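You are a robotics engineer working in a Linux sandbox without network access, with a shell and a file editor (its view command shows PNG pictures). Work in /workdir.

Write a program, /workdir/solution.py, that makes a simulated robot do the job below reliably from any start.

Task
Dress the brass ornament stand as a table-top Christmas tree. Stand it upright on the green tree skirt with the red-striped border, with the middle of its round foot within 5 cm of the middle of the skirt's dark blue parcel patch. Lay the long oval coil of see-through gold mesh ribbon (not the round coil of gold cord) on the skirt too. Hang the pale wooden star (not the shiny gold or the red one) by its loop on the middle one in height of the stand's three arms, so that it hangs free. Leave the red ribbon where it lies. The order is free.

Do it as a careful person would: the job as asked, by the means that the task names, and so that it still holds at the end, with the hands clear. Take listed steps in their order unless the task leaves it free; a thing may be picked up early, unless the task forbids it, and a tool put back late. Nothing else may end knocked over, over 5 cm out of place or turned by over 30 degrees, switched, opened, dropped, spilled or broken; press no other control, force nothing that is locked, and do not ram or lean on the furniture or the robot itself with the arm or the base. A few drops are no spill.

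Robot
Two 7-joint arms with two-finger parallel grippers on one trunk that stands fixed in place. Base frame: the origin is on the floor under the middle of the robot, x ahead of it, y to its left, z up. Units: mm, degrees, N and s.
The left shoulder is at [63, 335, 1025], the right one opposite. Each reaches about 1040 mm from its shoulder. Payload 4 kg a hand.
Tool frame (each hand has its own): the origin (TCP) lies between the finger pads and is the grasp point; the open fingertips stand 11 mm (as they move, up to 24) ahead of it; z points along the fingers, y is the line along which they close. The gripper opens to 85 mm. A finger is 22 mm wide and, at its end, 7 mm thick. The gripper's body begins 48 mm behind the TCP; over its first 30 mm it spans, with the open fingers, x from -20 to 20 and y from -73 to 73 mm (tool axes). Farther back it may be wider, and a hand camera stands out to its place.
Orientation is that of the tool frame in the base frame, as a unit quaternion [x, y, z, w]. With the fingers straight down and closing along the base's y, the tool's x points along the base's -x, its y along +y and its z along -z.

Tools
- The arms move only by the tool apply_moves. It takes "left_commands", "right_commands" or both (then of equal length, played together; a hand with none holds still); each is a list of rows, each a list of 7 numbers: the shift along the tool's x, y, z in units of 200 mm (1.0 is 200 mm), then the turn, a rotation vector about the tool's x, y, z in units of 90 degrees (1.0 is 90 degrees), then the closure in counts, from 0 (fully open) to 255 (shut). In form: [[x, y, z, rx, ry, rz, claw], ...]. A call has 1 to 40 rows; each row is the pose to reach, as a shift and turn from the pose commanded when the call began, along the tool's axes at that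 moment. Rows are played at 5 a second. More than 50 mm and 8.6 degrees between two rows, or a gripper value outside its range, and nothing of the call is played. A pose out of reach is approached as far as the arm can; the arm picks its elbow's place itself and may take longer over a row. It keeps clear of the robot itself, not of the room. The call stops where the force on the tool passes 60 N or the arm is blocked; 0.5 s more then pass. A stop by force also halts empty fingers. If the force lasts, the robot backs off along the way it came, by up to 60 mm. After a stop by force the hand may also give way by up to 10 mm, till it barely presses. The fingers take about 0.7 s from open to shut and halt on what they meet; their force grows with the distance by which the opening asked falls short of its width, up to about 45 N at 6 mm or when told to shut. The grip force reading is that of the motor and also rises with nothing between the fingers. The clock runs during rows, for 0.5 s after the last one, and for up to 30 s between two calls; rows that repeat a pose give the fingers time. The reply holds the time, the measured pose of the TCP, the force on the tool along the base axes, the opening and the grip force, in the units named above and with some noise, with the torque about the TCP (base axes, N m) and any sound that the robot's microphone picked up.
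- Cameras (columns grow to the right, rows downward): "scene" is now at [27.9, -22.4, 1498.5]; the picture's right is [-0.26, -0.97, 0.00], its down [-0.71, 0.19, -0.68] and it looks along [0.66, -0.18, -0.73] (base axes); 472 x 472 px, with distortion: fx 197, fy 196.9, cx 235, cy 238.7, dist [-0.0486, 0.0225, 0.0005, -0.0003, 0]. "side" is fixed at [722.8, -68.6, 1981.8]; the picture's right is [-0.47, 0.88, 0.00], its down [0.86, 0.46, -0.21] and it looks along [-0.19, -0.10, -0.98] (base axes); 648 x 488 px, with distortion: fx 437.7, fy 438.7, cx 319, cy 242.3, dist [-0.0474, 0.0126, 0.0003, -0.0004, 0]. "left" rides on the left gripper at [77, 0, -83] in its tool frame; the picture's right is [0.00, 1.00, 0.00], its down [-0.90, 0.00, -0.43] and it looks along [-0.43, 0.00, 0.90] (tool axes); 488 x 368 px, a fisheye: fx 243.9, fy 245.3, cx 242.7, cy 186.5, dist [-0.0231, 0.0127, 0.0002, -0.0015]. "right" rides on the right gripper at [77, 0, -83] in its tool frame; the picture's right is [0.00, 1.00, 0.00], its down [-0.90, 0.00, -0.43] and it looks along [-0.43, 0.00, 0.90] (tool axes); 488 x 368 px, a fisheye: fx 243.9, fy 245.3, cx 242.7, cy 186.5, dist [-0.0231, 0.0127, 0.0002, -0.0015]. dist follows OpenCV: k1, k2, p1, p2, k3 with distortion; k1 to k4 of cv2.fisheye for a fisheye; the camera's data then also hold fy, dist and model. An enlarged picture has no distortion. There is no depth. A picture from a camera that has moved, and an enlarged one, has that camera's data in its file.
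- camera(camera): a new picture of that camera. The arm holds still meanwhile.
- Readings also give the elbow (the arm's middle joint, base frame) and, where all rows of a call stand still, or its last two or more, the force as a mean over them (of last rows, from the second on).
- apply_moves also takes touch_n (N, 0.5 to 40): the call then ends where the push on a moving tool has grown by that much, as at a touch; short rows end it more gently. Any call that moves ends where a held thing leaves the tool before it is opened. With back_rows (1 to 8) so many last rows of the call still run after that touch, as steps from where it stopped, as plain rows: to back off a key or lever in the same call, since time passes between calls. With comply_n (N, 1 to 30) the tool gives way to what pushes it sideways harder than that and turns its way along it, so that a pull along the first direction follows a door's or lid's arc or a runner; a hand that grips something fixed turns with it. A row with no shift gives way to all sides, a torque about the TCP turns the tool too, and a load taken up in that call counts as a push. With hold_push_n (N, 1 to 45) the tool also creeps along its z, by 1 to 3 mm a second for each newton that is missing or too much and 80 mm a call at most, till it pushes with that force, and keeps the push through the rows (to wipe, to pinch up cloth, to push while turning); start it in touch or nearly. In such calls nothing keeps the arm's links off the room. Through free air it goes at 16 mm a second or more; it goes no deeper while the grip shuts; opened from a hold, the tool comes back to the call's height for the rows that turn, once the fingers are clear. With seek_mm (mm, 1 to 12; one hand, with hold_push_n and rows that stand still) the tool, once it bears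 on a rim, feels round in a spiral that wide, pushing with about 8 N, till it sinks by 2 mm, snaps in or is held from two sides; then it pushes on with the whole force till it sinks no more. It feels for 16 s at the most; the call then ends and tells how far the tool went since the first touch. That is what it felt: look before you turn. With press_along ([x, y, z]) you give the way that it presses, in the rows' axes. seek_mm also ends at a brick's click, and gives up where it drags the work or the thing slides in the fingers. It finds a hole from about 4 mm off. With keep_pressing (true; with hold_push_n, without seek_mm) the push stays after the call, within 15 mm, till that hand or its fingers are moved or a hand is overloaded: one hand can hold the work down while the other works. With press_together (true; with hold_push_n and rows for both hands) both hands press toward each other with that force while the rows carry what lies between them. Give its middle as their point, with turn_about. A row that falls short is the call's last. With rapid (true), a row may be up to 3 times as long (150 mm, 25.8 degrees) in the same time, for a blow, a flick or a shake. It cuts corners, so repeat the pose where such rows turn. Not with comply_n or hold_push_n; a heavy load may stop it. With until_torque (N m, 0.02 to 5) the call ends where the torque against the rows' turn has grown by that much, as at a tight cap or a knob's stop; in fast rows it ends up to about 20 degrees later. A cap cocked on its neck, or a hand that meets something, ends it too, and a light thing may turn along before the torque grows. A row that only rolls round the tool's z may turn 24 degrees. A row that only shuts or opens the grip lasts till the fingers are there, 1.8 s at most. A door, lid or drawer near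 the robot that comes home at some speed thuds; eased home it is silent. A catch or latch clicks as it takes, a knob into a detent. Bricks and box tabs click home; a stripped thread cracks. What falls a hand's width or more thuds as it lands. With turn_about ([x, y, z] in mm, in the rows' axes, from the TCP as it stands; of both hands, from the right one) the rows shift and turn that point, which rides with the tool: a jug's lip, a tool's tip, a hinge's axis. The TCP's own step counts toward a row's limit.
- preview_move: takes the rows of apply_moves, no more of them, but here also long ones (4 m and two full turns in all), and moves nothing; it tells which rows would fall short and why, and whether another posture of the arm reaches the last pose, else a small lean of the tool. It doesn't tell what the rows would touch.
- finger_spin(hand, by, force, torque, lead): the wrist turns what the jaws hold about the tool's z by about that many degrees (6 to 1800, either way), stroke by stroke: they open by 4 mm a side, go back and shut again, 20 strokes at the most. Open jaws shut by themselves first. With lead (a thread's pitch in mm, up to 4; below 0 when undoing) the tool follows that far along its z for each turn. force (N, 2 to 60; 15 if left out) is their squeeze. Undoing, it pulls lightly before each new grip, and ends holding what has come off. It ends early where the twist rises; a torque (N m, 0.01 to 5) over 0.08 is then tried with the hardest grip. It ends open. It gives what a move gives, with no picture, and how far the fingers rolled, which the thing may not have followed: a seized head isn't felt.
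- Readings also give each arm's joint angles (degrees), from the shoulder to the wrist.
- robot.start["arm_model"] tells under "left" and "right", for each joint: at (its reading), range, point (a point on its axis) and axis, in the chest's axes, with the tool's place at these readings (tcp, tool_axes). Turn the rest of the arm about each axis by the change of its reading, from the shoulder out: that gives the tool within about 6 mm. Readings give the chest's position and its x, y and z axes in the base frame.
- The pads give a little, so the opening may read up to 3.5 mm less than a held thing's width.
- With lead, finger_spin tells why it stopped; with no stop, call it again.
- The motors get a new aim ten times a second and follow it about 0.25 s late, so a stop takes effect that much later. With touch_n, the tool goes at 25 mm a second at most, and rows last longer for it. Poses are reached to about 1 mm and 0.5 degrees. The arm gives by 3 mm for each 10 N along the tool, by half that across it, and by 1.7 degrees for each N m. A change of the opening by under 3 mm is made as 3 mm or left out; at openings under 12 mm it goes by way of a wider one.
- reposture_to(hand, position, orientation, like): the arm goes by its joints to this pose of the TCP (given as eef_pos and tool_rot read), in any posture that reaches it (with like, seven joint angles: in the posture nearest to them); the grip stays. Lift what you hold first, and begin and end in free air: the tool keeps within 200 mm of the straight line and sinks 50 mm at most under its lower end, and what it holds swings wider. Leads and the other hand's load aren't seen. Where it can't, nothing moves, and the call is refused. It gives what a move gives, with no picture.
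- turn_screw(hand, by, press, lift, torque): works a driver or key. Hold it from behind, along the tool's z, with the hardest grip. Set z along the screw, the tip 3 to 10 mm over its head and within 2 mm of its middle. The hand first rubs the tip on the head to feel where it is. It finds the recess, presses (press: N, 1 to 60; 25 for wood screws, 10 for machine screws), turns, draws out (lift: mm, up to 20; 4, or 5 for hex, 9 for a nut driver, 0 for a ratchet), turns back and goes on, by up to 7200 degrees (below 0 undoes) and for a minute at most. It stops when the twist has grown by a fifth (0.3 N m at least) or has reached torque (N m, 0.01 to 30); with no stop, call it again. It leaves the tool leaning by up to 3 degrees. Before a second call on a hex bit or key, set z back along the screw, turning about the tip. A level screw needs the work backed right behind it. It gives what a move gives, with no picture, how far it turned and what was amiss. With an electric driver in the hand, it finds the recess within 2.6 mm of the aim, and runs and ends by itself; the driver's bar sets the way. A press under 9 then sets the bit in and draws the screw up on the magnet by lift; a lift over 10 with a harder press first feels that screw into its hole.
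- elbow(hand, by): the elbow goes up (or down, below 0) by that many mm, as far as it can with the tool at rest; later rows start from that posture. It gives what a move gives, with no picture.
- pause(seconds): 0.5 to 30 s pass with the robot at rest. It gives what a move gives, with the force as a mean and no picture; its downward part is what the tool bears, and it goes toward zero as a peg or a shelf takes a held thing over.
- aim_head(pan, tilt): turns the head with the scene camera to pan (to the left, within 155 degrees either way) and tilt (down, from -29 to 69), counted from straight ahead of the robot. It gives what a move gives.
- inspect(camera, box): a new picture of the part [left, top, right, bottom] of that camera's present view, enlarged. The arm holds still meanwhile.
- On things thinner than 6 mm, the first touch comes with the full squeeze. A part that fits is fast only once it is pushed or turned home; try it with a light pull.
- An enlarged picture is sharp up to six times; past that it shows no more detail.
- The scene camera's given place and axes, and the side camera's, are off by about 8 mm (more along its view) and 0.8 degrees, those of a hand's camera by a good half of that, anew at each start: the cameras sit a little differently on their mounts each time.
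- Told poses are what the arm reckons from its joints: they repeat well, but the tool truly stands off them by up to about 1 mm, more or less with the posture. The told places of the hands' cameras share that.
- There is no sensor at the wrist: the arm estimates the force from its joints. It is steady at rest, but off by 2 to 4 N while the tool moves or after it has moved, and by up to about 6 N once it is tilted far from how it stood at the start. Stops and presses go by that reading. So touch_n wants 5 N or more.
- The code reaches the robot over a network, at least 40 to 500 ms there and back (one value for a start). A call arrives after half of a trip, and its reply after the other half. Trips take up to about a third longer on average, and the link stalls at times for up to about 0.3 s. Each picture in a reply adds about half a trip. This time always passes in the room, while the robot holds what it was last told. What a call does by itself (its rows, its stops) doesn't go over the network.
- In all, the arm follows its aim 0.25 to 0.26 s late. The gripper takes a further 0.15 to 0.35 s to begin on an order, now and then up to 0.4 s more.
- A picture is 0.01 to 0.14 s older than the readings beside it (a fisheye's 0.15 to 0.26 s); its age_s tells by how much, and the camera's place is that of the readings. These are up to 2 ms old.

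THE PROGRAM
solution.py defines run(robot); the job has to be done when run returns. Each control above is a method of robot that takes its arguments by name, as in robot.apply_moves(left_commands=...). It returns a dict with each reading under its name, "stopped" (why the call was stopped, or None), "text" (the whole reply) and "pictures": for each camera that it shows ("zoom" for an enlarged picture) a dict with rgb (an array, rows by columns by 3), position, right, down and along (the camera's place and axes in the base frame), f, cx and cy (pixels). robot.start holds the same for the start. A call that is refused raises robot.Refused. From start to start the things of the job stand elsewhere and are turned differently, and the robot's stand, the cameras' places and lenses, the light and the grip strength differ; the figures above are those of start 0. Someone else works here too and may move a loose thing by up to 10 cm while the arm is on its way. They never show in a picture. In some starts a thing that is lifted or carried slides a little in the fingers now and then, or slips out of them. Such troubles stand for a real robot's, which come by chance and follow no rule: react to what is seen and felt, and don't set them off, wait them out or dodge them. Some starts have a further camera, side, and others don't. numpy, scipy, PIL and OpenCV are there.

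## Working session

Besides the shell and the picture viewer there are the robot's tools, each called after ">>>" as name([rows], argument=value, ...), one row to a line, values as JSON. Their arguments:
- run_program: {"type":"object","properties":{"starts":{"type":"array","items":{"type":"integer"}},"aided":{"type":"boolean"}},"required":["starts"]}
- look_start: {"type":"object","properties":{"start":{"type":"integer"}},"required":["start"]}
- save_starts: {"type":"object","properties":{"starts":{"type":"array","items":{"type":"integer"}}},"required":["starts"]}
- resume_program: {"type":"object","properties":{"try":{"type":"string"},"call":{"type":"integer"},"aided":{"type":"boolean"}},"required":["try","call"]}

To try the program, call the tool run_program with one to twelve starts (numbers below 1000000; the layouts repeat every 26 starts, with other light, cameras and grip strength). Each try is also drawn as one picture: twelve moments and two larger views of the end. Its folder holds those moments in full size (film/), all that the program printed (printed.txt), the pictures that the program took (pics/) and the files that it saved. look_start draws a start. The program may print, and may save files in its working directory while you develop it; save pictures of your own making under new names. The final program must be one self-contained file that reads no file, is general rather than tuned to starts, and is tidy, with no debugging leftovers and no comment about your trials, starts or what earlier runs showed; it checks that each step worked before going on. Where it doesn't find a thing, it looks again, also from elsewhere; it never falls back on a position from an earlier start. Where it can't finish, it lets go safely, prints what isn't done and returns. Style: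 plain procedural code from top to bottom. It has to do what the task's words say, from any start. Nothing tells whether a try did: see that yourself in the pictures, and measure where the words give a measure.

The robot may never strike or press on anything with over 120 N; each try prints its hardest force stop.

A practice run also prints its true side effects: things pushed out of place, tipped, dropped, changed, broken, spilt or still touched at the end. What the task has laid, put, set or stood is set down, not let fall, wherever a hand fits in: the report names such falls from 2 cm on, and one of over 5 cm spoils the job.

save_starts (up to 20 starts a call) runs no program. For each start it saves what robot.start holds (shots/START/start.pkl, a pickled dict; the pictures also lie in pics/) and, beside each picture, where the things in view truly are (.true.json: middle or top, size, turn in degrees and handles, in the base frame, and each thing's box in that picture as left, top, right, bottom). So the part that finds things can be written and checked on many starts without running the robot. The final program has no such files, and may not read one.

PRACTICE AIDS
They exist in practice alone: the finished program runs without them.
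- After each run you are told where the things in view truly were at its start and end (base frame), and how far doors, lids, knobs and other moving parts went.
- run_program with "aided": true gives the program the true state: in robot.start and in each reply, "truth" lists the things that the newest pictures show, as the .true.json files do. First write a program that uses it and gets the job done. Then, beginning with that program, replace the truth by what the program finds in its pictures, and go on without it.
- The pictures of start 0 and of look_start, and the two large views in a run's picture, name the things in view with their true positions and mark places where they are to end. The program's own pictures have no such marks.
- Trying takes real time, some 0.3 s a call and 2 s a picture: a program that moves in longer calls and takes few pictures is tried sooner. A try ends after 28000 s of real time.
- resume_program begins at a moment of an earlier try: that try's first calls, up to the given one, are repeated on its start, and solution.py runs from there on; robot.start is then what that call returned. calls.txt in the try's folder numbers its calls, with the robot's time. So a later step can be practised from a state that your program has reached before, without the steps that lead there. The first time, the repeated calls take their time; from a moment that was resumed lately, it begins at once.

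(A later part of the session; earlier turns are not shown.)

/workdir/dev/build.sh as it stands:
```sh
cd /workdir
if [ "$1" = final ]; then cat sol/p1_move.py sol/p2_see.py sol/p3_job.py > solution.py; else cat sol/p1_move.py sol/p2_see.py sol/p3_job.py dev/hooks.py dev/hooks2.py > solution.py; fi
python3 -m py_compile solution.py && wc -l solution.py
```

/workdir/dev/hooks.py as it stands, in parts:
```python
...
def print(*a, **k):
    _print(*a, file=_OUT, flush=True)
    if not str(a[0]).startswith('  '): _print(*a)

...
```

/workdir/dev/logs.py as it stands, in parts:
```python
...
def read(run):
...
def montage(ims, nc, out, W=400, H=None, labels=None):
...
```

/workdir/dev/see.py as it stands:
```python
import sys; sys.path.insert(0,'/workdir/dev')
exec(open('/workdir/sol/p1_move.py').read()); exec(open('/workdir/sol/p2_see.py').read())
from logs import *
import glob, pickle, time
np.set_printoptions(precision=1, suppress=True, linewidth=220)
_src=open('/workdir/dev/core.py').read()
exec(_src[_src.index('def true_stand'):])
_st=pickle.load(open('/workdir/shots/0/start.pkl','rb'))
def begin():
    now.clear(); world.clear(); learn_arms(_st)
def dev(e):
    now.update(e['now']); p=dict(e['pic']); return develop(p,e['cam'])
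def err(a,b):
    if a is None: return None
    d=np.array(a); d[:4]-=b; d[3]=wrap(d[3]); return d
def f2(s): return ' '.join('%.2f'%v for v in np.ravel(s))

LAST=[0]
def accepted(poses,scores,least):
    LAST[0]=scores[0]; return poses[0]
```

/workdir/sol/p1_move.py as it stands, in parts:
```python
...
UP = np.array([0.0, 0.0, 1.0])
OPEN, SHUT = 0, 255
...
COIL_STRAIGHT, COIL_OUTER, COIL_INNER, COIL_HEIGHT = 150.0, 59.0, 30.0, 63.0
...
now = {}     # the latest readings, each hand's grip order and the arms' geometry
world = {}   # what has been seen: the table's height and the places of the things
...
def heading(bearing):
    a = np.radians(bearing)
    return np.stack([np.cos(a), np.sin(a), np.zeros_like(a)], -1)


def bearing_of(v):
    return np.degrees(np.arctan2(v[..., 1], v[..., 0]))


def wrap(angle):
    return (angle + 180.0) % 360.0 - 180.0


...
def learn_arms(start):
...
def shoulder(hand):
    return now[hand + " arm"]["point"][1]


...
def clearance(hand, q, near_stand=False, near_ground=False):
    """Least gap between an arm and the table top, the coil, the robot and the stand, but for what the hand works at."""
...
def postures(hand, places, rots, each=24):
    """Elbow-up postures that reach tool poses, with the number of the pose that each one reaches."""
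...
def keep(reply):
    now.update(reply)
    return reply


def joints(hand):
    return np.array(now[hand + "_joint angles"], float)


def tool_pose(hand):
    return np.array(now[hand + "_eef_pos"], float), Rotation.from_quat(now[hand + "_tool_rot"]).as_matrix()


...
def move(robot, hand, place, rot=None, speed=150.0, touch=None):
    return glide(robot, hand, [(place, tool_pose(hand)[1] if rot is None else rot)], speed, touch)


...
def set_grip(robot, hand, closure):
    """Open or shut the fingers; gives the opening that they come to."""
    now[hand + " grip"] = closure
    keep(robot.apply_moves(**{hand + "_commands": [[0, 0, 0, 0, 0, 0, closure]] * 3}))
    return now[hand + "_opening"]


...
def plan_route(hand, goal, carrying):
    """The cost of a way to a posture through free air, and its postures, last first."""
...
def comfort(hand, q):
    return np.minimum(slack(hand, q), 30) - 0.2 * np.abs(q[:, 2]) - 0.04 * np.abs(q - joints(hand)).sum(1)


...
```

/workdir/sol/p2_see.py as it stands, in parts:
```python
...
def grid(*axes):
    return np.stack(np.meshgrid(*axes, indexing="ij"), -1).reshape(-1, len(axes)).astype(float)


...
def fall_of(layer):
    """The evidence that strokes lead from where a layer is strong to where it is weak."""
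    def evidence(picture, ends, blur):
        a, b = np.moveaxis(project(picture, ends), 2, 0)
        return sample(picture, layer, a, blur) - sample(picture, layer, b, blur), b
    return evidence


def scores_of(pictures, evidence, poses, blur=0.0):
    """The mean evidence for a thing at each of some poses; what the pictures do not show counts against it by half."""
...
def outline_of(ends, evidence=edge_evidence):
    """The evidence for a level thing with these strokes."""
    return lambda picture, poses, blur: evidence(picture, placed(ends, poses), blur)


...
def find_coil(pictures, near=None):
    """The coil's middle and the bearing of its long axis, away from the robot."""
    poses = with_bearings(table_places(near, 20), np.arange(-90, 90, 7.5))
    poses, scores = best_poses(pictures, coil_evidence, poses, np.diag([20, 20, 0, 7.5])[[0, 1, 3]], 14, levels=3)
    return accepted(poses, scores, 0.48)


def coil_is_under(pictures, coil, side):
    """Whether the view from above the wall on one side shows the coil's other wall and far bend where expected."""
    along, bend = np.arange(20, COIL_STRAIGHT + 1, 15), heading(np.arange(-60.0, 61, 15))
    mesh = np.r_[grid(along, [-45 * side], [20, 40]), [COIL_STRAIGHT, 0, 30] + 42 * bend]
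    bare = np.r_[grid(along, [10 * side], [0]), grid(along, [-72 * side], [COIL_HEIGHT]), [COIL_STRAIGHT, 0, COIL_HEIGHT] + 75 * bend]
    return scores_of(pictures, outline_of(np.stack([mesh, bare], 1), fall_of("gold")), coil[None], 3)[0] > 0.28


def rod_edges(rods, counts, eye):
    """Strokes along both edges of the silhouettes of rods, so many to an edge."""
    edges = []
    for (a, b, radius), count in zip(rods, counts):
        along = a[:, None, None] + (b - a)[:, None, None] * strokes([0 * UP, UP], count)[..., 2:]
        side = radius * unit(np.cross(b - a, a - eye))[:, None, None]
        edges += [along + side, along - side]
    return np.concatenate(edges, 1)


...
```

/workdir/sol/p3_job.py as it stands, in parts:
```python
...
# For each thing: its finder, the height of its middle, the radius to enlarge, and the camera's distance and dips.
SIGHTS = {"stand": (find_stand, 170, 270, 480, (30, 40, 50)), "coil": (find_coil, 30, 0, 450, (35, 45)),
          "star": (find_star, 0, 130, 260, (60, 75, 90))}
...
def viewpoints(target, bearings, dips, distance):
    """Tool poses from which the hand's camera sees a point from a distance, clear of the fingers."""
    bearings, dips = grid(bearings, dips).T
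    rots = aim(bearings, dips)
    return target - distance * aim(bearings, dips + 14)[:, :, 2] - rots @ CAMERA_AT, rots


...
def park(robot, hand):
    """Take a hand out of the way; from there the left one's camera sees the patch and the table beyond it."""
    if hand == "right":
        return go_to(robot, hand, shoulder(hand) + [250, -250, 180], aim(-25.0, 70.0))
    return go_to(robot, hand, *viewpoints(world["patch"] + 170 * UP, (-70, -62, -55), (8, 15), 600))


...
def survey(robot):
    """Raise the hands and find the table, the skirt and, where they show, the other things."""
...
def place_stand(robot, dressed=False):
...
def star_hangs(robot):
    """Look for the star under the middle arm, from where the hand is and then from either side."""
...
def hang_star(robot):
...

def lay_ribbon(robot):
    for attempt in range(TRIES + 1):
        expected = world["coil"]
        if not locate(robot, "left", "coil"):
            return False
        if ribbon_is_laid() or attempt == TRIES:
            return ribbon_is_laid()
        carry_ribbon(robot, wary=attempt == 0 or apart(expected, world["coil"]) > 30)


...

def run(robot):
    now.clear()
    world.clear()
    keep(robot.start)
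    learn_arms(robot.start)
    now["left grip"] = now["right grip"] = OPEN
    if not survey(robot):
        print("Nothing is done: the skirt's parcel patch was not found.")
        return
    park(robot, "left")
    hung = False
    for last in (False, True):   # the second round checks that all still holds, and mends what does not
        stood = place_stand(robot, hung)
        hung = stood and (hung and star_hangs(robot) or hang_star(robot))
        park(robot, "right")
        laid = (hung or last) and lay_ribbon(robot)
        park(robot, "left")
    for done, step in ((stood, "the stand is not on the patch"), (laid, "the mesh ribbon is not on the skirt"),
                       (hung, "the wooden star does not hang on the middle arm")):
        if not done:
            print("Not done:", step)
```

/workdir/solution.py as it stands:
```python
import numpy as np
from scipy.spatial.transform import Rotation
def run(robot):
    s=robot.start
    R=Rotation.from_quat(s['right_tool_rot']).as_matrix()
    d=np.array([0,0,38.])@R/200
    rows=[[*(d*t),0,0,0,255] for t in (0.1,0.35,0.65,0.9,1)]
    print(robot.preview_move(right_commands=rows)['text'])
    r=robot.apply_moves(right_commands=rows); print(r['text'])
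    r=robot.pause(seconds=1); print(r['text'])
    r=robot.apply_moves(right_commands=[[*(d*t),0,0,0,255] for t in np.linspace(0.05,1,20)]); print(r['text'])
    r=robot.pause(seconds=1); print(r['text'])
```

View /workdir/view/hov.png

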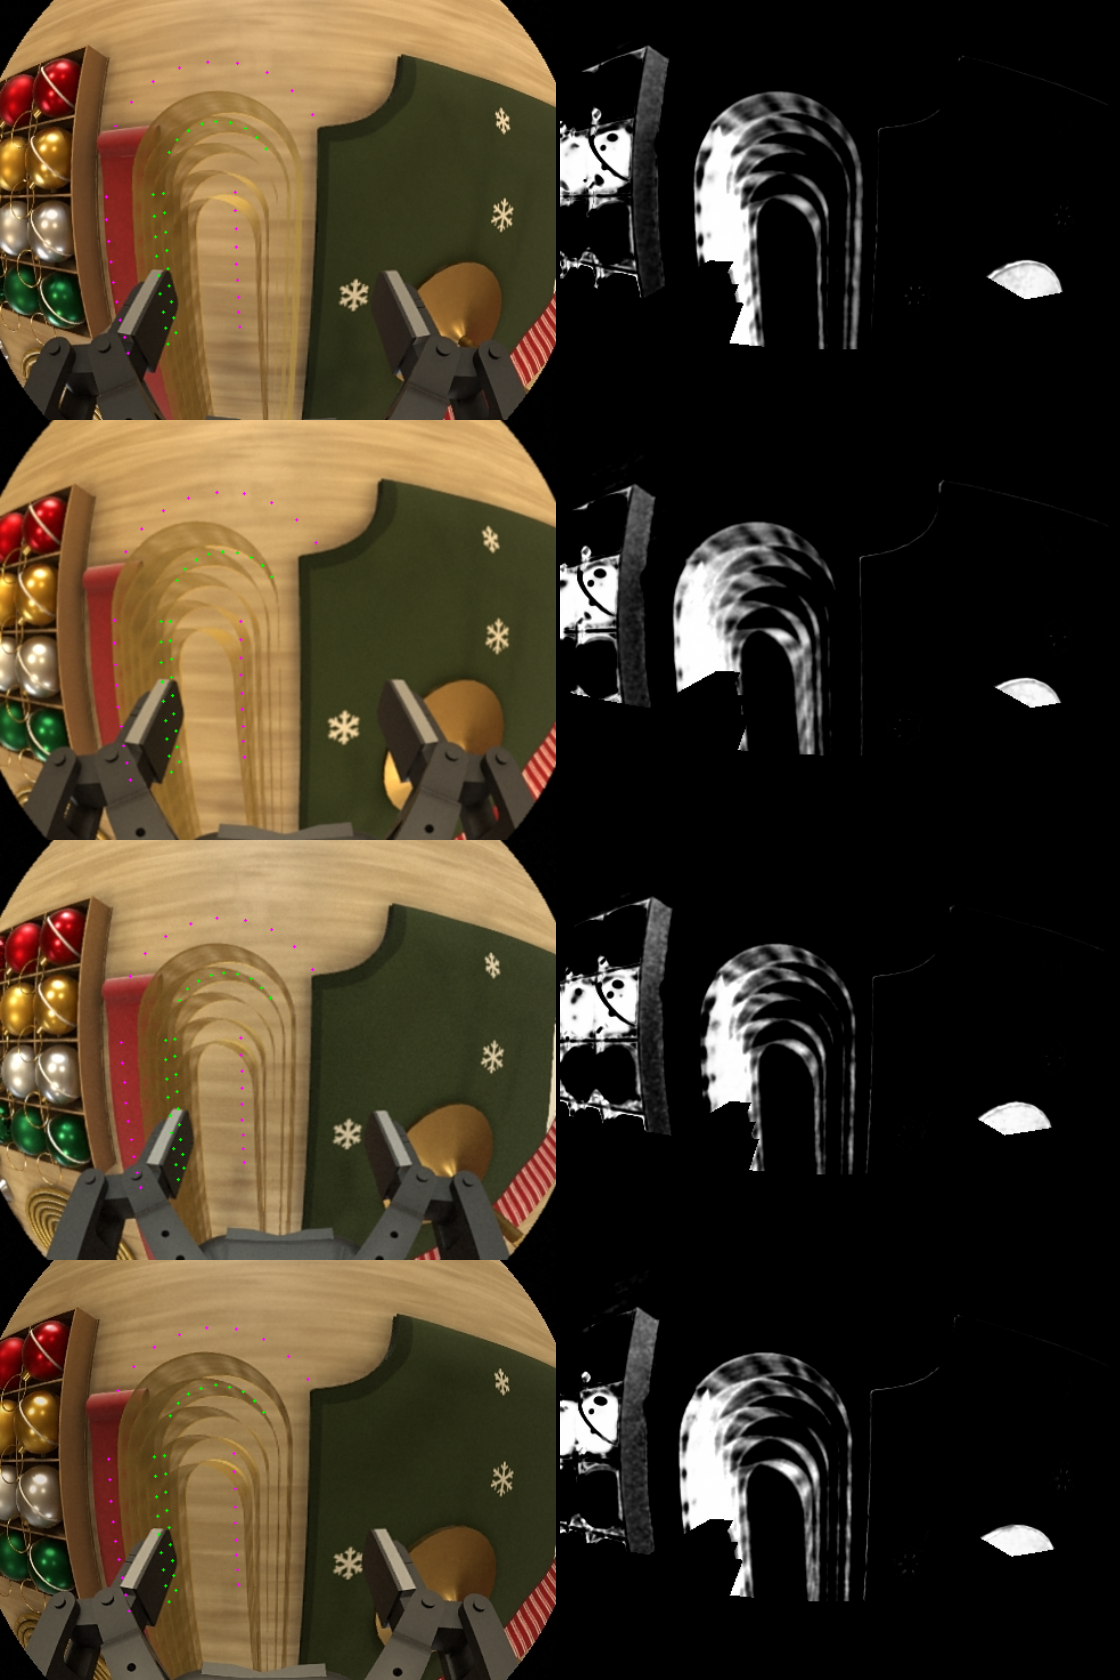

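```bash
cd /workdir && cat > dev/v16.py <<'E'
exec(open('/workdir/dev/see.py').read())
def mk(side,a0,hole,out,wall):
    along, bend = np.arange(a0, COIL_STRAIGHT + 1, 10), heading(np.arange(-60.0, 61, 15))
    mesh = np.r_[grid(along, [-wall * side], [25, 45]), [COIL_STRAIGHT, 0, 35] + 42 * bend]
    bare = np.r_[grid(along, [hole * side], [0]), grid(along, [-out * side], [COIL_HEIGHT]), [COIL_STRAIGHT, 0, COIL_HEIGHT] + 75 * bend]
    return outline_of(np.stack([mesh, bare], 1), fall_of("gold"))
D=[]
for run in sorted(glob.glob('runs/030_*'))+['runs/027_start88','runs/029_start96']+sorted(glob.glob('runs/025_*'))[:6]:
    L=read(run); begin(); e=[e for e in L if 'carry_ribbon' in e['tag']][0]
    world.update(e['world']); D.append((run,[dev(e)],world['coil'],1 if '025' in run else -1))
ys=np.arange(-100,101,12.5)
for par in ((90,0,80,48),(90,-5,85,48),(100,-5,90,50),(70,-5,85,48)):
    print(par)
    S=np.array([scores_of(P,mk(side,*par),c+np.c_[0*ys,ys,0*ys,0*ys],3) for _,P,c,side in D])
    X=np.array([scores_of(P,mk(side,*par),c+np.c_[ys,0*ys,0*ys,0*ys][::2],3) for _,P,c,side in D])
    for A in (S[:14],S[14:]): print('  min',f2(A.min(0))); print('  max',f2(A.max(0)))
    print('  x',f2(X.min(0)),'|',f2(X.max(0)))
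E
python3 dev/v16.py
```

```text
(90, 0, 80, 48)
  min -0.12 -0.04 -0.09 -0.36 -0.27 -0.28 -0.26 -0.08 0.41 0.22 -0.07 -0.26 -0.34 -0.31 -0.33 -0.28 -0.26
  max 0.06 0.04 0.25 0.17 -0.10 0.14 0.58 0.66 0.74 0.74 0.70 0.51 0.09 -0.19 -0.01 -0.00 0.07
  min -0.03 -0.24 -0.28 -0.30 -0.25 -0.20 0.06 0.42 0.57 0.46 0.08 -0.21 -0.26 -0.38 -0.25 -0.05 -0.03
  max 0.03 -0.03 -0.20 -0.18 -0.14 0.02 0.45 0.68 0.72 0.63 0.54 -0.08 -0.13 -0.20 0.03 0.06 0.02
  x -0.13 -0.13 -0.12 0.07 0.41 0.48 0.27 0.08 -0.09 | 0.06 0.08 0.23 0.36 0.74 0.66 0.50 0.35 0.11
(90, -5, 85, 48)
  min -0.08 -0.03 -0.22 -0.31 -0.27 -0.34 -0.27 0.07 0.42 0.19 -0.18 -0.27 -0.36 -0.31 -0.33 -0.29 -0.25
  max 0.07 0.05 0.21 0.09 -0.14 0.18 0.59 0.66 0.72 0.72 0.70 0.47 0.04 -0.21 0.05 0.01 0.07
  min -0.02 -0.20 -0.28 -0.32 -0.27 -0.22 0.02 0.42 0.57 0.47 0.22 -0.22 -0.26 -0.30 -0.29 -0.05 -0.03
  max 0.03 0.02 -0.22 -0.20 -0.15 -0.03 0.40 0.66 0.71 0.64 0.57 -0.04 -0.14 -0.24 -0.04 0.04 0.03
  x -0.13 -0.13 -0.11 0.13 0.42 0.43 0.23 0.02 -0.12 | 0.06 0.08 0.23 0.38 0.72 0.66 0.49 0.32 0.10
(100, -5, 90, 50)
  min -0.07 -0.05 -0.27 -0.30 -0.29 -0.34 -0.23 0.22 0.48 0.15 -0.10 -0.24 -0.31 -0.30 -0.32 -0.28 -0.23
  max 0.04 0.06 0.18 -0.01 -0.14 0.26 0.61 0.68 0.71 0.75 0.74 0.41 -0.02 -0.21 0.10 0.04 0.08
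  min 0.00 -0.14 -0.24 -0.26 -0.23 -0.19 -0.00 0.37 0.58 0.48 0.27 -0.20 -0.28 -0.33 -0.32 -0.06 -0.06
  max 0.06 0.06 -0.17 -0.15 -0.11 -0.01 0.39 0.69 0.76 0.69 0.57 0.20 -0.16 -0.26 -0.10 -0.01 0.00
  x -0.13 -0.13 -0.11 0.15 0.48 0.34 0.11 -0.08 -0.20 | 0.05 0.04 0.25 0.46 0.76 0.62 0.45 0.25 0.04
(70, -5, 85, 48)
  min -0.09 -0.02 -0.25 -0.29 -0.24 -0.32 -0.26 -0.01 0.30 0.16 -0.22 -0.31 -0.34 -0.31 -0.34 -0.28 -0.23
  max 0.08 0.05 0.24 0.14 -0.13 0.16 0.58 0.56 0.59 0.61 0.57 0.39 0.02 -0.21 0.04 0.01 0.10
  min -0.01 -0.22 -0.31 -0.33 -0.28 -0.29 -0.06 0.35 0.46 0.38 0.22 -0.21 -0.23 -0.28 -0.34 -0.04 -0.03
  max 0.04 0.01 -0.22 -0.19 -0.14 -0.09 0.32 0.56 0.58 0.51 0.56 -0.00 -0.13 -0.22 -0.03 0.06 0.03
  x -0.11 -0.11 -0.10 0.12 0.30 0.47 0.31 0.12 -0.01 | 0.03 0.07 0.20 0.30 0.59 0.69 0.56 0.40 0.24
```

```bash
cd /workdir && python3 - <<'E'
p='sol/p2_see.py'; s=open(p).read()
a=s.index('    along, bend = np.arange(20, COIL_STRAIGHT'); b=s.index('def rod_edges')
s=s[:a]+'''    along, bend = np.arange(100, COIL_STRAIGHT + 1, 10), heading(np.arange(-60.0, 61, 15))
    mesh = np.r_[grid(along, [-50 * side], [25, 45]), [COIL_STRAIGHT, 0, 35] + 42 * bend]
    bare = np.r_[grid(along, [-5 * side], [0]), grid(along, [-90 * side], [COIL_HEIGHT]), [COIL_STRAIGHT, 0, COIL_HEIGHT] + 75 * bend]
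    return scores_of(pictures, outline_of(np.stack([mesh, bare], 1), fall_of("gold")), coil[None], 3)[0] > 0.3


'''+s[b:]
open(p,'w').write(s)
E
for r in runs/030_*; do echo == $r; awk '/> carry_ribbon/{f=1} f' $r/trace.txt | grep "find_coil" | cut -c1-100 | tr '\n' ';' | sed 's/ *@ find_coil//g; s/err \[[^]]*\]//g'; echo; done
cat > dev/v17.py <<'E'
exec(open('/workdir/dev/see.py').read())
ims=[]
for run in sys.argv[1:]:
    L=read(run); begin(); k=max(i for i,e in enumerate(L) if 'carry_ribbon' in e['tag'])
    for e in [e for e in L[k+1:] if 'lay_ribbon' in e['tag'] and 'glance' in e['tag']][:2]:
        P=dev(e); world.update(e['world']); c=find_coil([P],world['coil']); tcp,rot=tool_pose('left')
        print(run,e['n'],tcp,'bearing %.0f dip %.0f'%(bearing_of(rot[:,1])+90,np.degrees(np.arcsin(-rot[2,2]))),c,'%.2f'%LAST[0])
        ims+=[P['rgb'],np.uint8(255*np.repeat(P['gold'][...,None],3,2))]
montage(ims,4,'hov',W=400)
E
python3 dev/v17.py runs/030_start119 runs/030_start125 runs/030_start120 runs/030_start116
```

```text
== runs/030_start116
 [568.1  87.9 780.1 -58.1] 0.79 ok err ; [568.1  87.9 780.1 -58.1] 0.78 ok err ;
== runs/030_start117
 [754.4 322.2 759.6  -0.9] 0.78 ok err ; [629.2  52.2 769.6 -64.7] 0.63 ok err ; [629.2  54.7 769.6 -65.6] 0.64 ok err ;
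== runs/030_start118
 [648.8 379.7 765.    0. ] 0.82 ok err ; [523.2  86.6 775.  -59.1] 0.85 ok err ; [520.7  89.1 775.  -59.1] 0.84 ok err ;
== runs/030_start119
 [651.2 330.3 754.9   0.9] 0.85 ok err ; [543.3 107.8 764.9 -29.1] 0.46 REJECTED err ; [543.3 107.8 764.9 -29.1] 0.46 REJECTED err ; [516.2  60.3 764.9 -64.7] 0.52 ok err ; [518.8  57.8 764.9 -64.7] 0.50 ok err ; [523.8  42.8 764.9 -66.6] 0.62 ok err ;
== runs/030_start120
 [554.2  85.1 769.4 -29.1] 0.44 REJECTED err ; [556.7  85.1 769.4 -29.1] 0.44 REJECTED err ; [539.4  47.5 769.4 -60. ] 0.51 ok err ; [534.4  52.5 769.4 -57.2] 0.81 ok err ; [531.9  55.  769.4 -57.2] 0.81 ok err ;
== runs/030_start121
 [751.9 374.7 760.   -0.9] 0.82 ok err ; [619.7 106.  770.  -64.7] 0.72 ok err ; [619.7 106.  770.  -64.7] 0.72 ok err ;
== runs/030_start123
 [748.8 379.7 756.7   0. ] 0.82 ok err ; [619.9 102.7 766.7 -65.6] 0.76 ok err ; [619.9 102.7 766.7 -65.6] 0.74 ok err ;
== runs/030_start124
 [748.1 375.9 759.8   0. ] 0.67 ok err ; [635.7  85.  769.8 -61.9] 0.54 ok err ; [635.7  85.  769.8 -61.9] 0.53 ok err ;
== runs/030_start125
 [705.9 278.8 763.4   0. ] 0.87 ok err ; [565.3  28.1 773.4 -61.9] 0.38 REJECTED err ; [567.8  30.6 773.4 -60. ] 0.37 REJECTED err ; [575.9   8.8 773.4 -69.4] 0.49 ok err ; [568.4   8.8 773.4 -66.6] 0.71 ok err ; [573.4 -13.8 773.4 -68.4] 0.65 ok err ;
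== runs/030_start126
 [702.2 330.9 760.7   0. ] 0.84 ok err ; [561.3  67.3 770.7 -65.6] 0.70 ok err ; [566.3  54.8 770.7 -65.6] 0.70 ok err ;
== runs/030_start128
 [555.   68.6 779.1 -64.7] 0.70 ok err ; [555.   68.6 779.1 -65.6] 0.70 ok err ;
== runs/030_start129
 [700.9 325.9 759.    0. ] 0.85 ok err ; [573.3  54.  769.  -64.7] 0.72 ok err ; [573.3  56.5 769.  -64.7] 0.71 ok err ;
runs/030_start119 140 [ 517.2  566.8 1014.6] bearing -60 dip 35 [651.2 330.3 754.9   0.9] 0.85
runs/030_start119 152 [518.1 158.2 894.9] bearing 115 dip 70 [543.3 107.8 764.9 -29.1] 0.46
runs/030_start125 152 [ 607.4  484.6 1065.9] bearing -65 dip 45 [705.9 278.8 763.4   0. ] 0.87
runs/030_start125 164 [568.7 109.1 902.9] bearing 115 dip 70 [567.8  30.6 773.4 -60. ] 0.38
runs/030_start120 176 [522.5 143.  899.2] bearing 120 dip 75 [554.2  85.1 769.4 -29.1] 0.44
runs/030_start120 177 [522.5 143.  899.2] bearing 120 dip 75 [556.7  85.1 769.4 -29.1] 0.44
runs/030_start116 152 [ 383.1  -45.  1082.3] bearing 34 dip 45 [568.1  87.9 780.1 -58.1] 0.79
runs/030_start116 171 [ 378.8  -39.1 1082.7] bearing 34 dip 45 [568.1  87.9 780.1 -58.1] 0.78
```

View /workdir/view/hov.png

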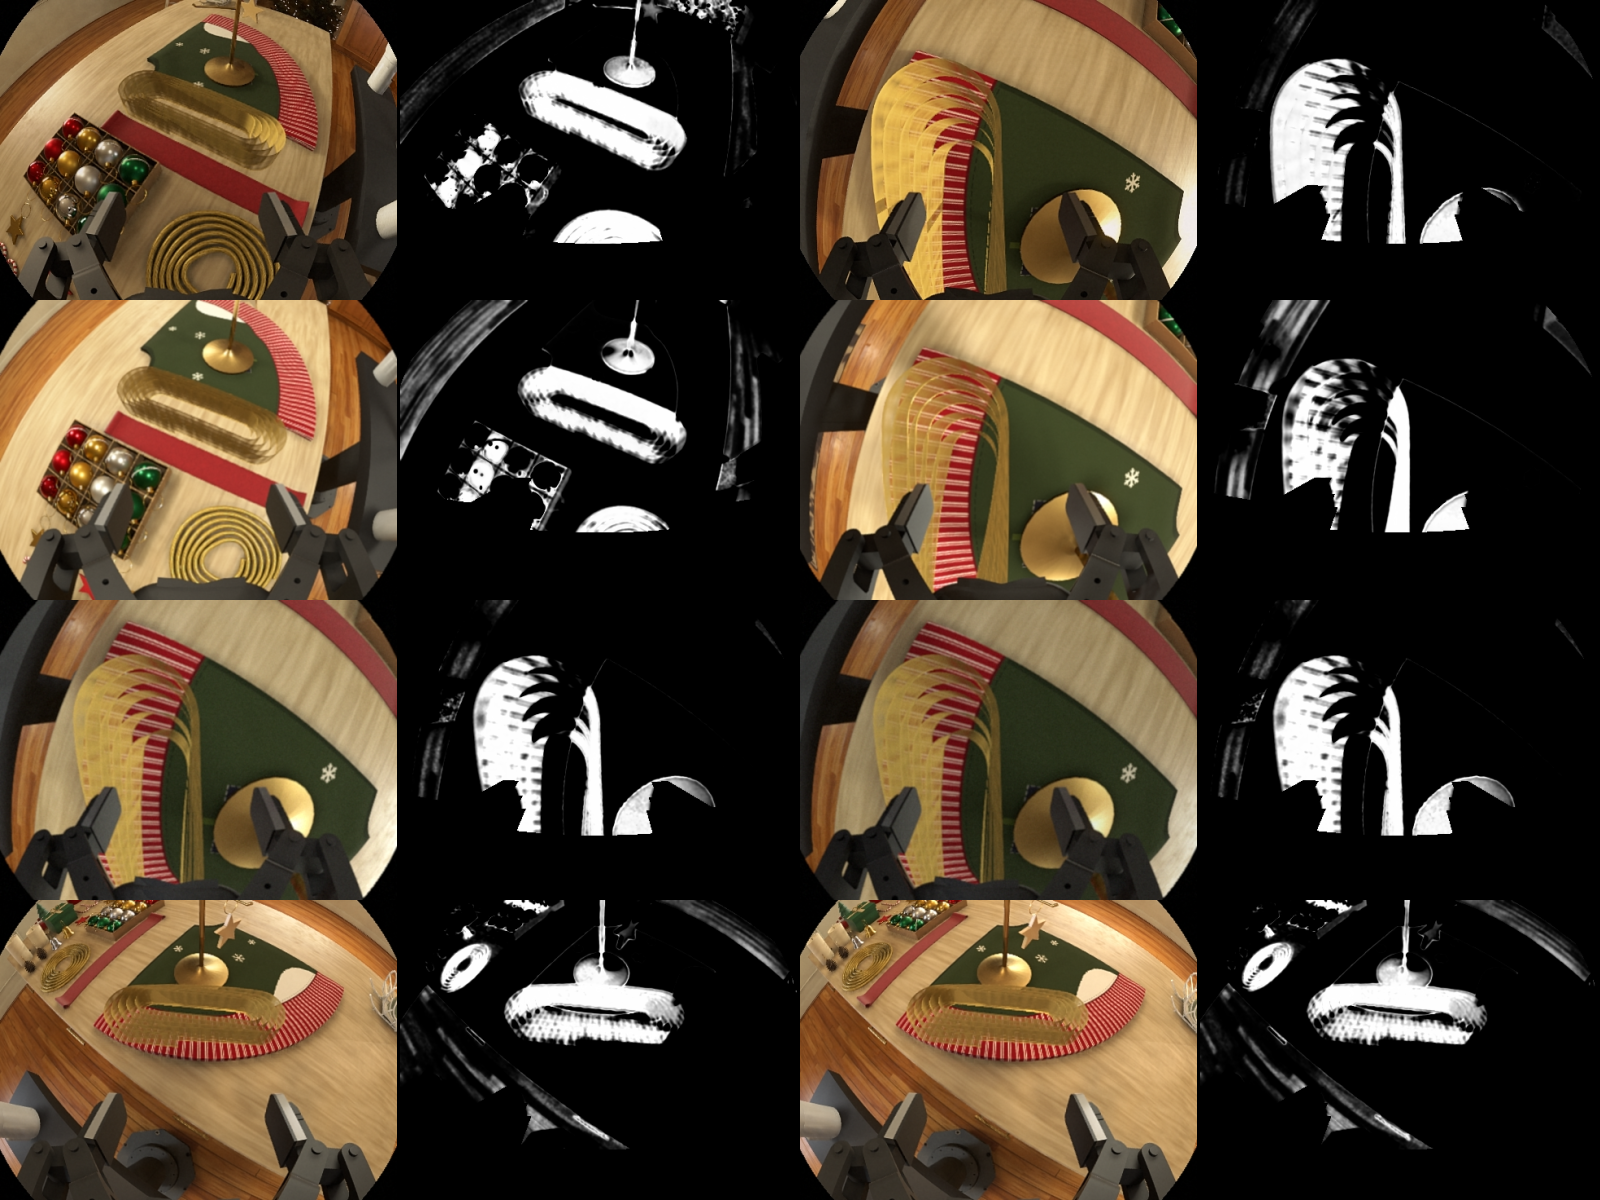

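```bash
cd /workdir && cat > dev/x9.py <<'E'
exec(open('/workdir/dev/see.py').read()); exec(open('/workdir/sol/p3_job.py').read())
for run,n in (('runs/030_start119',152),('runs/030_start125',164),('runs/030_start120',176)):
    L=read(run); begin(); e=[e for e in L if e['n']==n][0]; now.update(e['now']); world.update(e['world']); world['table']=float(world['table'])
    target=world['coil'][:3]+30*UP; hand='left'
    bearings = bearing_of(target - shoulder(hand)) + np.arange(-90, 91, 15)
    bearings = bearings[np.abs(wrap(2 * (bearings - world["coil"][3]))) > 100]
    print(run,joints(hand),'gap now',clearance(hand,joints(hand)[None]),bearings)
    for dips in ((35,45),(35,45,55)):
        P,R=viewpoints(target,bearings,dips,450); q,idx=postures(hand,P,R,each=14); gaps=clearance(hand,q)
        merits=np.where(gaps > 10, comfort(hand, q) + 0.6 * np.minimum(gaps, 100), -np.inf); print(len(q),(gaps>10).sum())
        for _ in range(5):
            if merits.max()==-np.inf: break
            b=np.argmax(merits); c,way=plan_route(hand,q[b],False); print('  ',grid(bearings,dips)[idx[b]],q[b].round(),'gap %.0f merit %.0f cost %.0f'%(gaps[b],merits[b],c))
            merits[np.abs(q-q[b]).max(1)<60]=-np.inf
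E
python3 dev/x9.py; grep -n -B3 -A8 "#15[01] " runs/030_start119/trace.txt | cut -c1-200 | tail -22
```

```text
runs/030_start119 [  49.2   47.9   41.7   75.2  -14.5   79.2 -125.2] gap now [49.7] [-121.7   -1.7   13.3   28.3   43.3   58.3]
82 0
125 8
   [43.3 55. ] [  56.   39.  -28.   55.   48.  108. -117.] gap 55 merit 29 cost 165
   [43.3 55. ] [  58.   38.  -23.   55. -135. -106.   64.] gap 48 merit 11 cost 608
runs/030_start125 [  40.8   53.9   28.3   54.3   -8.6   89.9 -134.1] gap now [51.7] [-123.2   -3.2   11.8   26.8   41.8   56.8]
85 0
128 23
   [26.8 55. ] [  44.   39.  -52.   62.   62.  105. -110.] gap 83 merit 43 cost 137
   [-3.2 55. ] [ 81.   6.  21.  99.  32.  59. -70.] gap 30 merit 33 cost 185
   [26.8 55. ] [  54.   33.  -28.   63. -131.  -96.   76.] gap 54 merit 23 cost 472
   [-3.2 55. ] [ 107.    7.   50.  100. -153.  -57.  114.] gap 24 merit -2 cost 580
runs/030_start120 [  46.9   45.9   38.9   75.1  -16.7   78.2 -129.9] gap now [52.2] [-122.3   -2.3   12.7   27.7   42.7   57.7]
80 0
128 20
   [-2.3 55. ] [ 69.   0.   3. 105.  36.  62. -77.] gap 17 merit 30 cost 172
   [27.7 55. ] [  53.   28.  -29.   73. -134.  -94.   71.] gap 31 merit 12 cost 612
   [-2.3 55. ] [ 120.   -1.   53.  107. -143.  -63.  102.] gap 17 merit 3 cost 562
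200-      ## TRUE 148 gold wired mesh ribbon [512.0, 60.0, 906.0] -> [517.0, 59.0, 805.0] None None
201-   #148 t264 apply_ l p[519, 159, 805] q[48, 55, 39, 80, -18, 69, -125] F[-2.4, -1.0, 4.1] o2.9/24  
202-   #149 t266 apply_ l p[519, 158, 805] q[48, 55, 39, 80, -18, 69, -125] F[-1.0, -1.0, 2.3] o58.3/0  
203:   #150 t268 apply_ l p[518, 158, 895] q[49, 48, 42, 75, -14, 79, -125] F[-1.8, -1.4, 0.6] o58.3/0  
204:   #151 t270 apply_ l p[518, 158, 895] q[49, 48, 42, 75, -14, 79, -125] F[-1.7, -1.6, 0.6] o85.2/0  
205-  < carry_ribbon None t270
206-  > locate left coil 
207-    @ find_coil [543.3 107.8 764.9 -29.1] 0.46 REJECTED err 
208-    @ find_coil [543.3 107.8 764.9 -29.1] 0.46 REJECTED err 
209-   #154 t274 repost l p[470, 151, 1066] q[45, 17, 20, 84, 4, 77, -84] F[-0.2, 0.0, -1.1] o85.2/0  
210-   #155 t277 repost l p[392, 184, 1240] q[39, -13, -2, 92, 23, 75, -43] F[-0.5, 4.9, 1.8] o85.2/0  
211-    @ find_coil [516.2  60.3 764.9 -64.7] 0.52 ok err 
212-    @ find_coil [518.8  57.8 764.9 -64.7] 0.50 ok err 
```

```bash
cd /workdir && python3 - <<'E'
p='sol/p3_job.py'; s=open(p).read()
s=s.replace('"coil": (find_coil, 30, 0, 450, (35, 45)),','"coil": (find_coil, 30, 0, 450, (35, 45, 55)),')
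a=s.index('def run(robot):')
s=s[:a]+'''def let_go(robot):
    """Lower whatever a hand still holds until it rests, and open the hand."""
    for hand in ("left", "right"):
        if now[hand + " grip"] != OPEN:
            move(robot, hand, np.r_[tool_pose(hand)[0][:2], world["table"] + 20], speed=25, touch=7)
            set_grip(robot, hand, OPEN)


def run(robot):
    now.clear()
    world.clear()
    keep(robot.start)
    learn_arms(robot.start)
    now["left grip"] = now["right grip"] = OPEN
    stood = hung = laid = False
    try:
        if survey(robot):
            park(robot, "left")
            for last in (False, True):   # the second round checks that all still holds, and mends what does not
                stood = place_stand(robot, hung)
                hung = stood and (hung and star_hangs(robot) or hang_star(robot))
                park(robot, "right")
                laid = (hung or last) and lay_ribbon(robot)
                park(robot, "left")
    except robot.Refused as refusal:
        print("The robot refused a call:", refusal)
        let_go(robot)
    for done, step in ((stood, "the stand is not on the patch"), (laid, "the mesh ribbon is not on the skirt"),
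                       (hung, "the wooden star does not hang on the middle arm")):
        if not done:
            print("Not done:", step)
'''
open(p,'w').write(s)
E
bash dev/build.sh; cat dev/events.py
```

```text
1340 solution.py
import sys,re,ast,numpy as np
# list unexpected events: things moving while not held, stops, slides
for f in sys.argv[1:]:
    print('==',f)
    L=open(f+'/trace.txt').read().split('\n'); op={'l':85,'r':85}; last=''
    for i,l in enumerate(L):
        m=re.match(r'\s+#(\d+) t(\d+) (\S+) (\w) p(\[.*?\]) q(\[.*?\]) F(\[.*?\]) o([\d.]+)/(\d+) (.*)',l)
        if m:
            h=m[4]; o=float(m[8])
            if m[10].strip() and 'as much as was asked' not in m[10]: print('  STOP',l[:210])
            elif op[h]<80 and o<80 and abs(o-op[h])>1.5 and o!=58 and not 57<o<60: print('  OPENING',op[h],l[:130])
            op[h]=o; last=l
        elif '## TRUE' in l:
            h='l' if 'ribbon' in l else 'r'
            nxt=L[i+1] if i+1<len(L) else ''
            if op[h]>80 : print('  MOVED',l.strip(),'\n       after',last[:60].strip(),'| next',nxt[:90].strip())
        elif 'REFUSED' in l: print(l[:200])
```

>>> run_program(starts=[121,119], aided=true)

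```text
start 121: the program ran to its end; ended at 357 s after 193 calls; force stops 0; side effects: none; picture: runs/032_start121/film.png
truly, at the start (base frame, mm): brass ornament stand middle [729.0, -311.0, 952.0], turned -127.0 degrees; tree skirt middle [776.0, 66.0, 766.0], its own corners [[629.0, -86.0, 771.0], [630.0, -85.0, 776.0], [629.0, -86.0, 762.0], [629.0, -86.0, 767.0]], 26% lying open; gold wired mesh ribbon middle [758.0, 382.0, 792.0], its own corners [[619.0, 375.0, 760.0], [619.0, 375.0, 823.0], [781.0, 442.0, 823.0], [781.0, 442.0, 760.0]], 14% lying open; wooden star ornament middle [480.0, -103.0, 764.0], turned -180.0 degrees; middle arm of the stand top [788.0, -339.0, 1022.0], turned 78.0 degrees
truly, at the end (base frame, mm): brass ornament stand middle [771.0, 151.0, 962.0], turned 151.0 degrees; tree skirt middle [776.0, 66.0, 766.0], its own corners [[629.0, -86.0, 771.0], [630.0, -85.0, 776.0], [629.0, -86.0, 762.0], [629.0, -86.0, 767.0]], 26% lying open; gold wired mesh ribbon middle [608.0, 114.0, 806.0], its own corners [[669.0, -15.0, 771.0], [670.0, -15.0, 834.0], [528.0, 111.0, 841.0], [529.0, 111.0, 778.0]], 15% lying open; wooden star ornament middle [750.0, 90.0, 978.0], turned -3.0 degrees; middle arm of the stand top [750.0, 90.0, 1032.0], turned -4.0 degrees; gold cord garland middle [564.0, 648.0, 765.0]; red ribbon middle [696.0, 481.0, 762.0], its own corners [[925.0, 512.0, 767.0], [925.0, 449.0, 767.0], [463.0, 450.0, 762.0], [463.0, 512.0, 762.0]], 38% lying open
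truly, parts that move: right back drawer slides from 0 (shut) to 320 (open) mm: 0 at the start, 0 to 0 on the way, 0 at the end; middle back drawer slides from 0 (shut) to 320 (open) mm: 0 at the start, 0 to 0 on the way, 0 at the end
cpu 42 s

start 119: the program ran to its end; ended at 319 s after 180 calls; force stops 0; side effects: none; picture: runs/032_start119/film.png
truly, at the start (base frame, mm): brass ornament stand middle [617.0, -411.0, 952.0], turned 24.0 degrees; tree skirt middle [676.0, 15.0, 766.0], its own corners [[529.0, -136.0, 771.0], [530.0, -136.0, 776.0], [529.0, -136.0, 762.0], [529.0, -136.0, 767.0]], 26% lying open; gold wired mesh ribbon middle [658.0, 331.0, 792.0], its own corners [[520.0, 325.0, 760.0], [520.0, 325.0, 823.0], [681.0, 392.0, 823.0], [681.0, 392.0, 760.0]], 14% lying open; wooden star ornament middle [380.0, -153.0, 764.0], turned 180.0 degrees; middle arm of the stand top [580.0, -359.0, 1022.0], turned -131.0 degrees
truly, at the end (base frame, mm): brass ornament stand middle [670.0, 103.0, 962.0], turned 144.0 degrees; tree skirt middle [676.0, 15.0, 766.0], its own corners [[529.0, -136.0, 771.0], [530.0, -136.0, 776.0], [529.0, -136.0, 762.0], [529.0, -136.0, 767.0]], 26% lying open; gold wired mesh ribbon middle [525.0, 46.0, 805.0], its own corners [[594.0, -77.0, 771.0], [594.0, -78.0, 834.0], [448.0, 33.0, 841.0], [448.0, 34.0, 778.0]], 16% lying open; wooden star ornament middle [641.0, 43.0, 978.0], turned -12.0 degrees; middle arm of the stand top [642.0, 45.0, 1032.0], turned -11.0 degrees; gold cord garland middle [464.0, 597.0, 765.0]; red ribbon middle [596.0, 431.0, 762.0], its own corners [[825.0, 462.0, 767.0], [825.0, 399.0, 767.0], [363.0, 399.0, 762.0], [363.0, 462.0, 762.0]], 38% lying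 open; pine cone ornament middle [375.0, 780.0, 810.0], turned -90.0 degrees; pine cone ornament middle [450.0, 780.0, 810.0], turned -90.0 degrees; banded green bauble middle [668.0, 525.0, 798.0], turned -135.0 degrees; silver bell ornament middle [525.0, 780.0, 806.0], turned -90.0 degrees; matte green bauble middle [668.0, 596.0, 798.0], turned -135.0 degrees
truly, parts that move: right back drawer slides from 0 (shut) to 320 (open) mm: 0 at the start, 0 to 0 on the way, 0 at the end; middle back drawer slides from 0 (shut) to 320 (open) mm: 0 at the start, 0 to 0 on the way, 0 at the end
cpu 38 s
```

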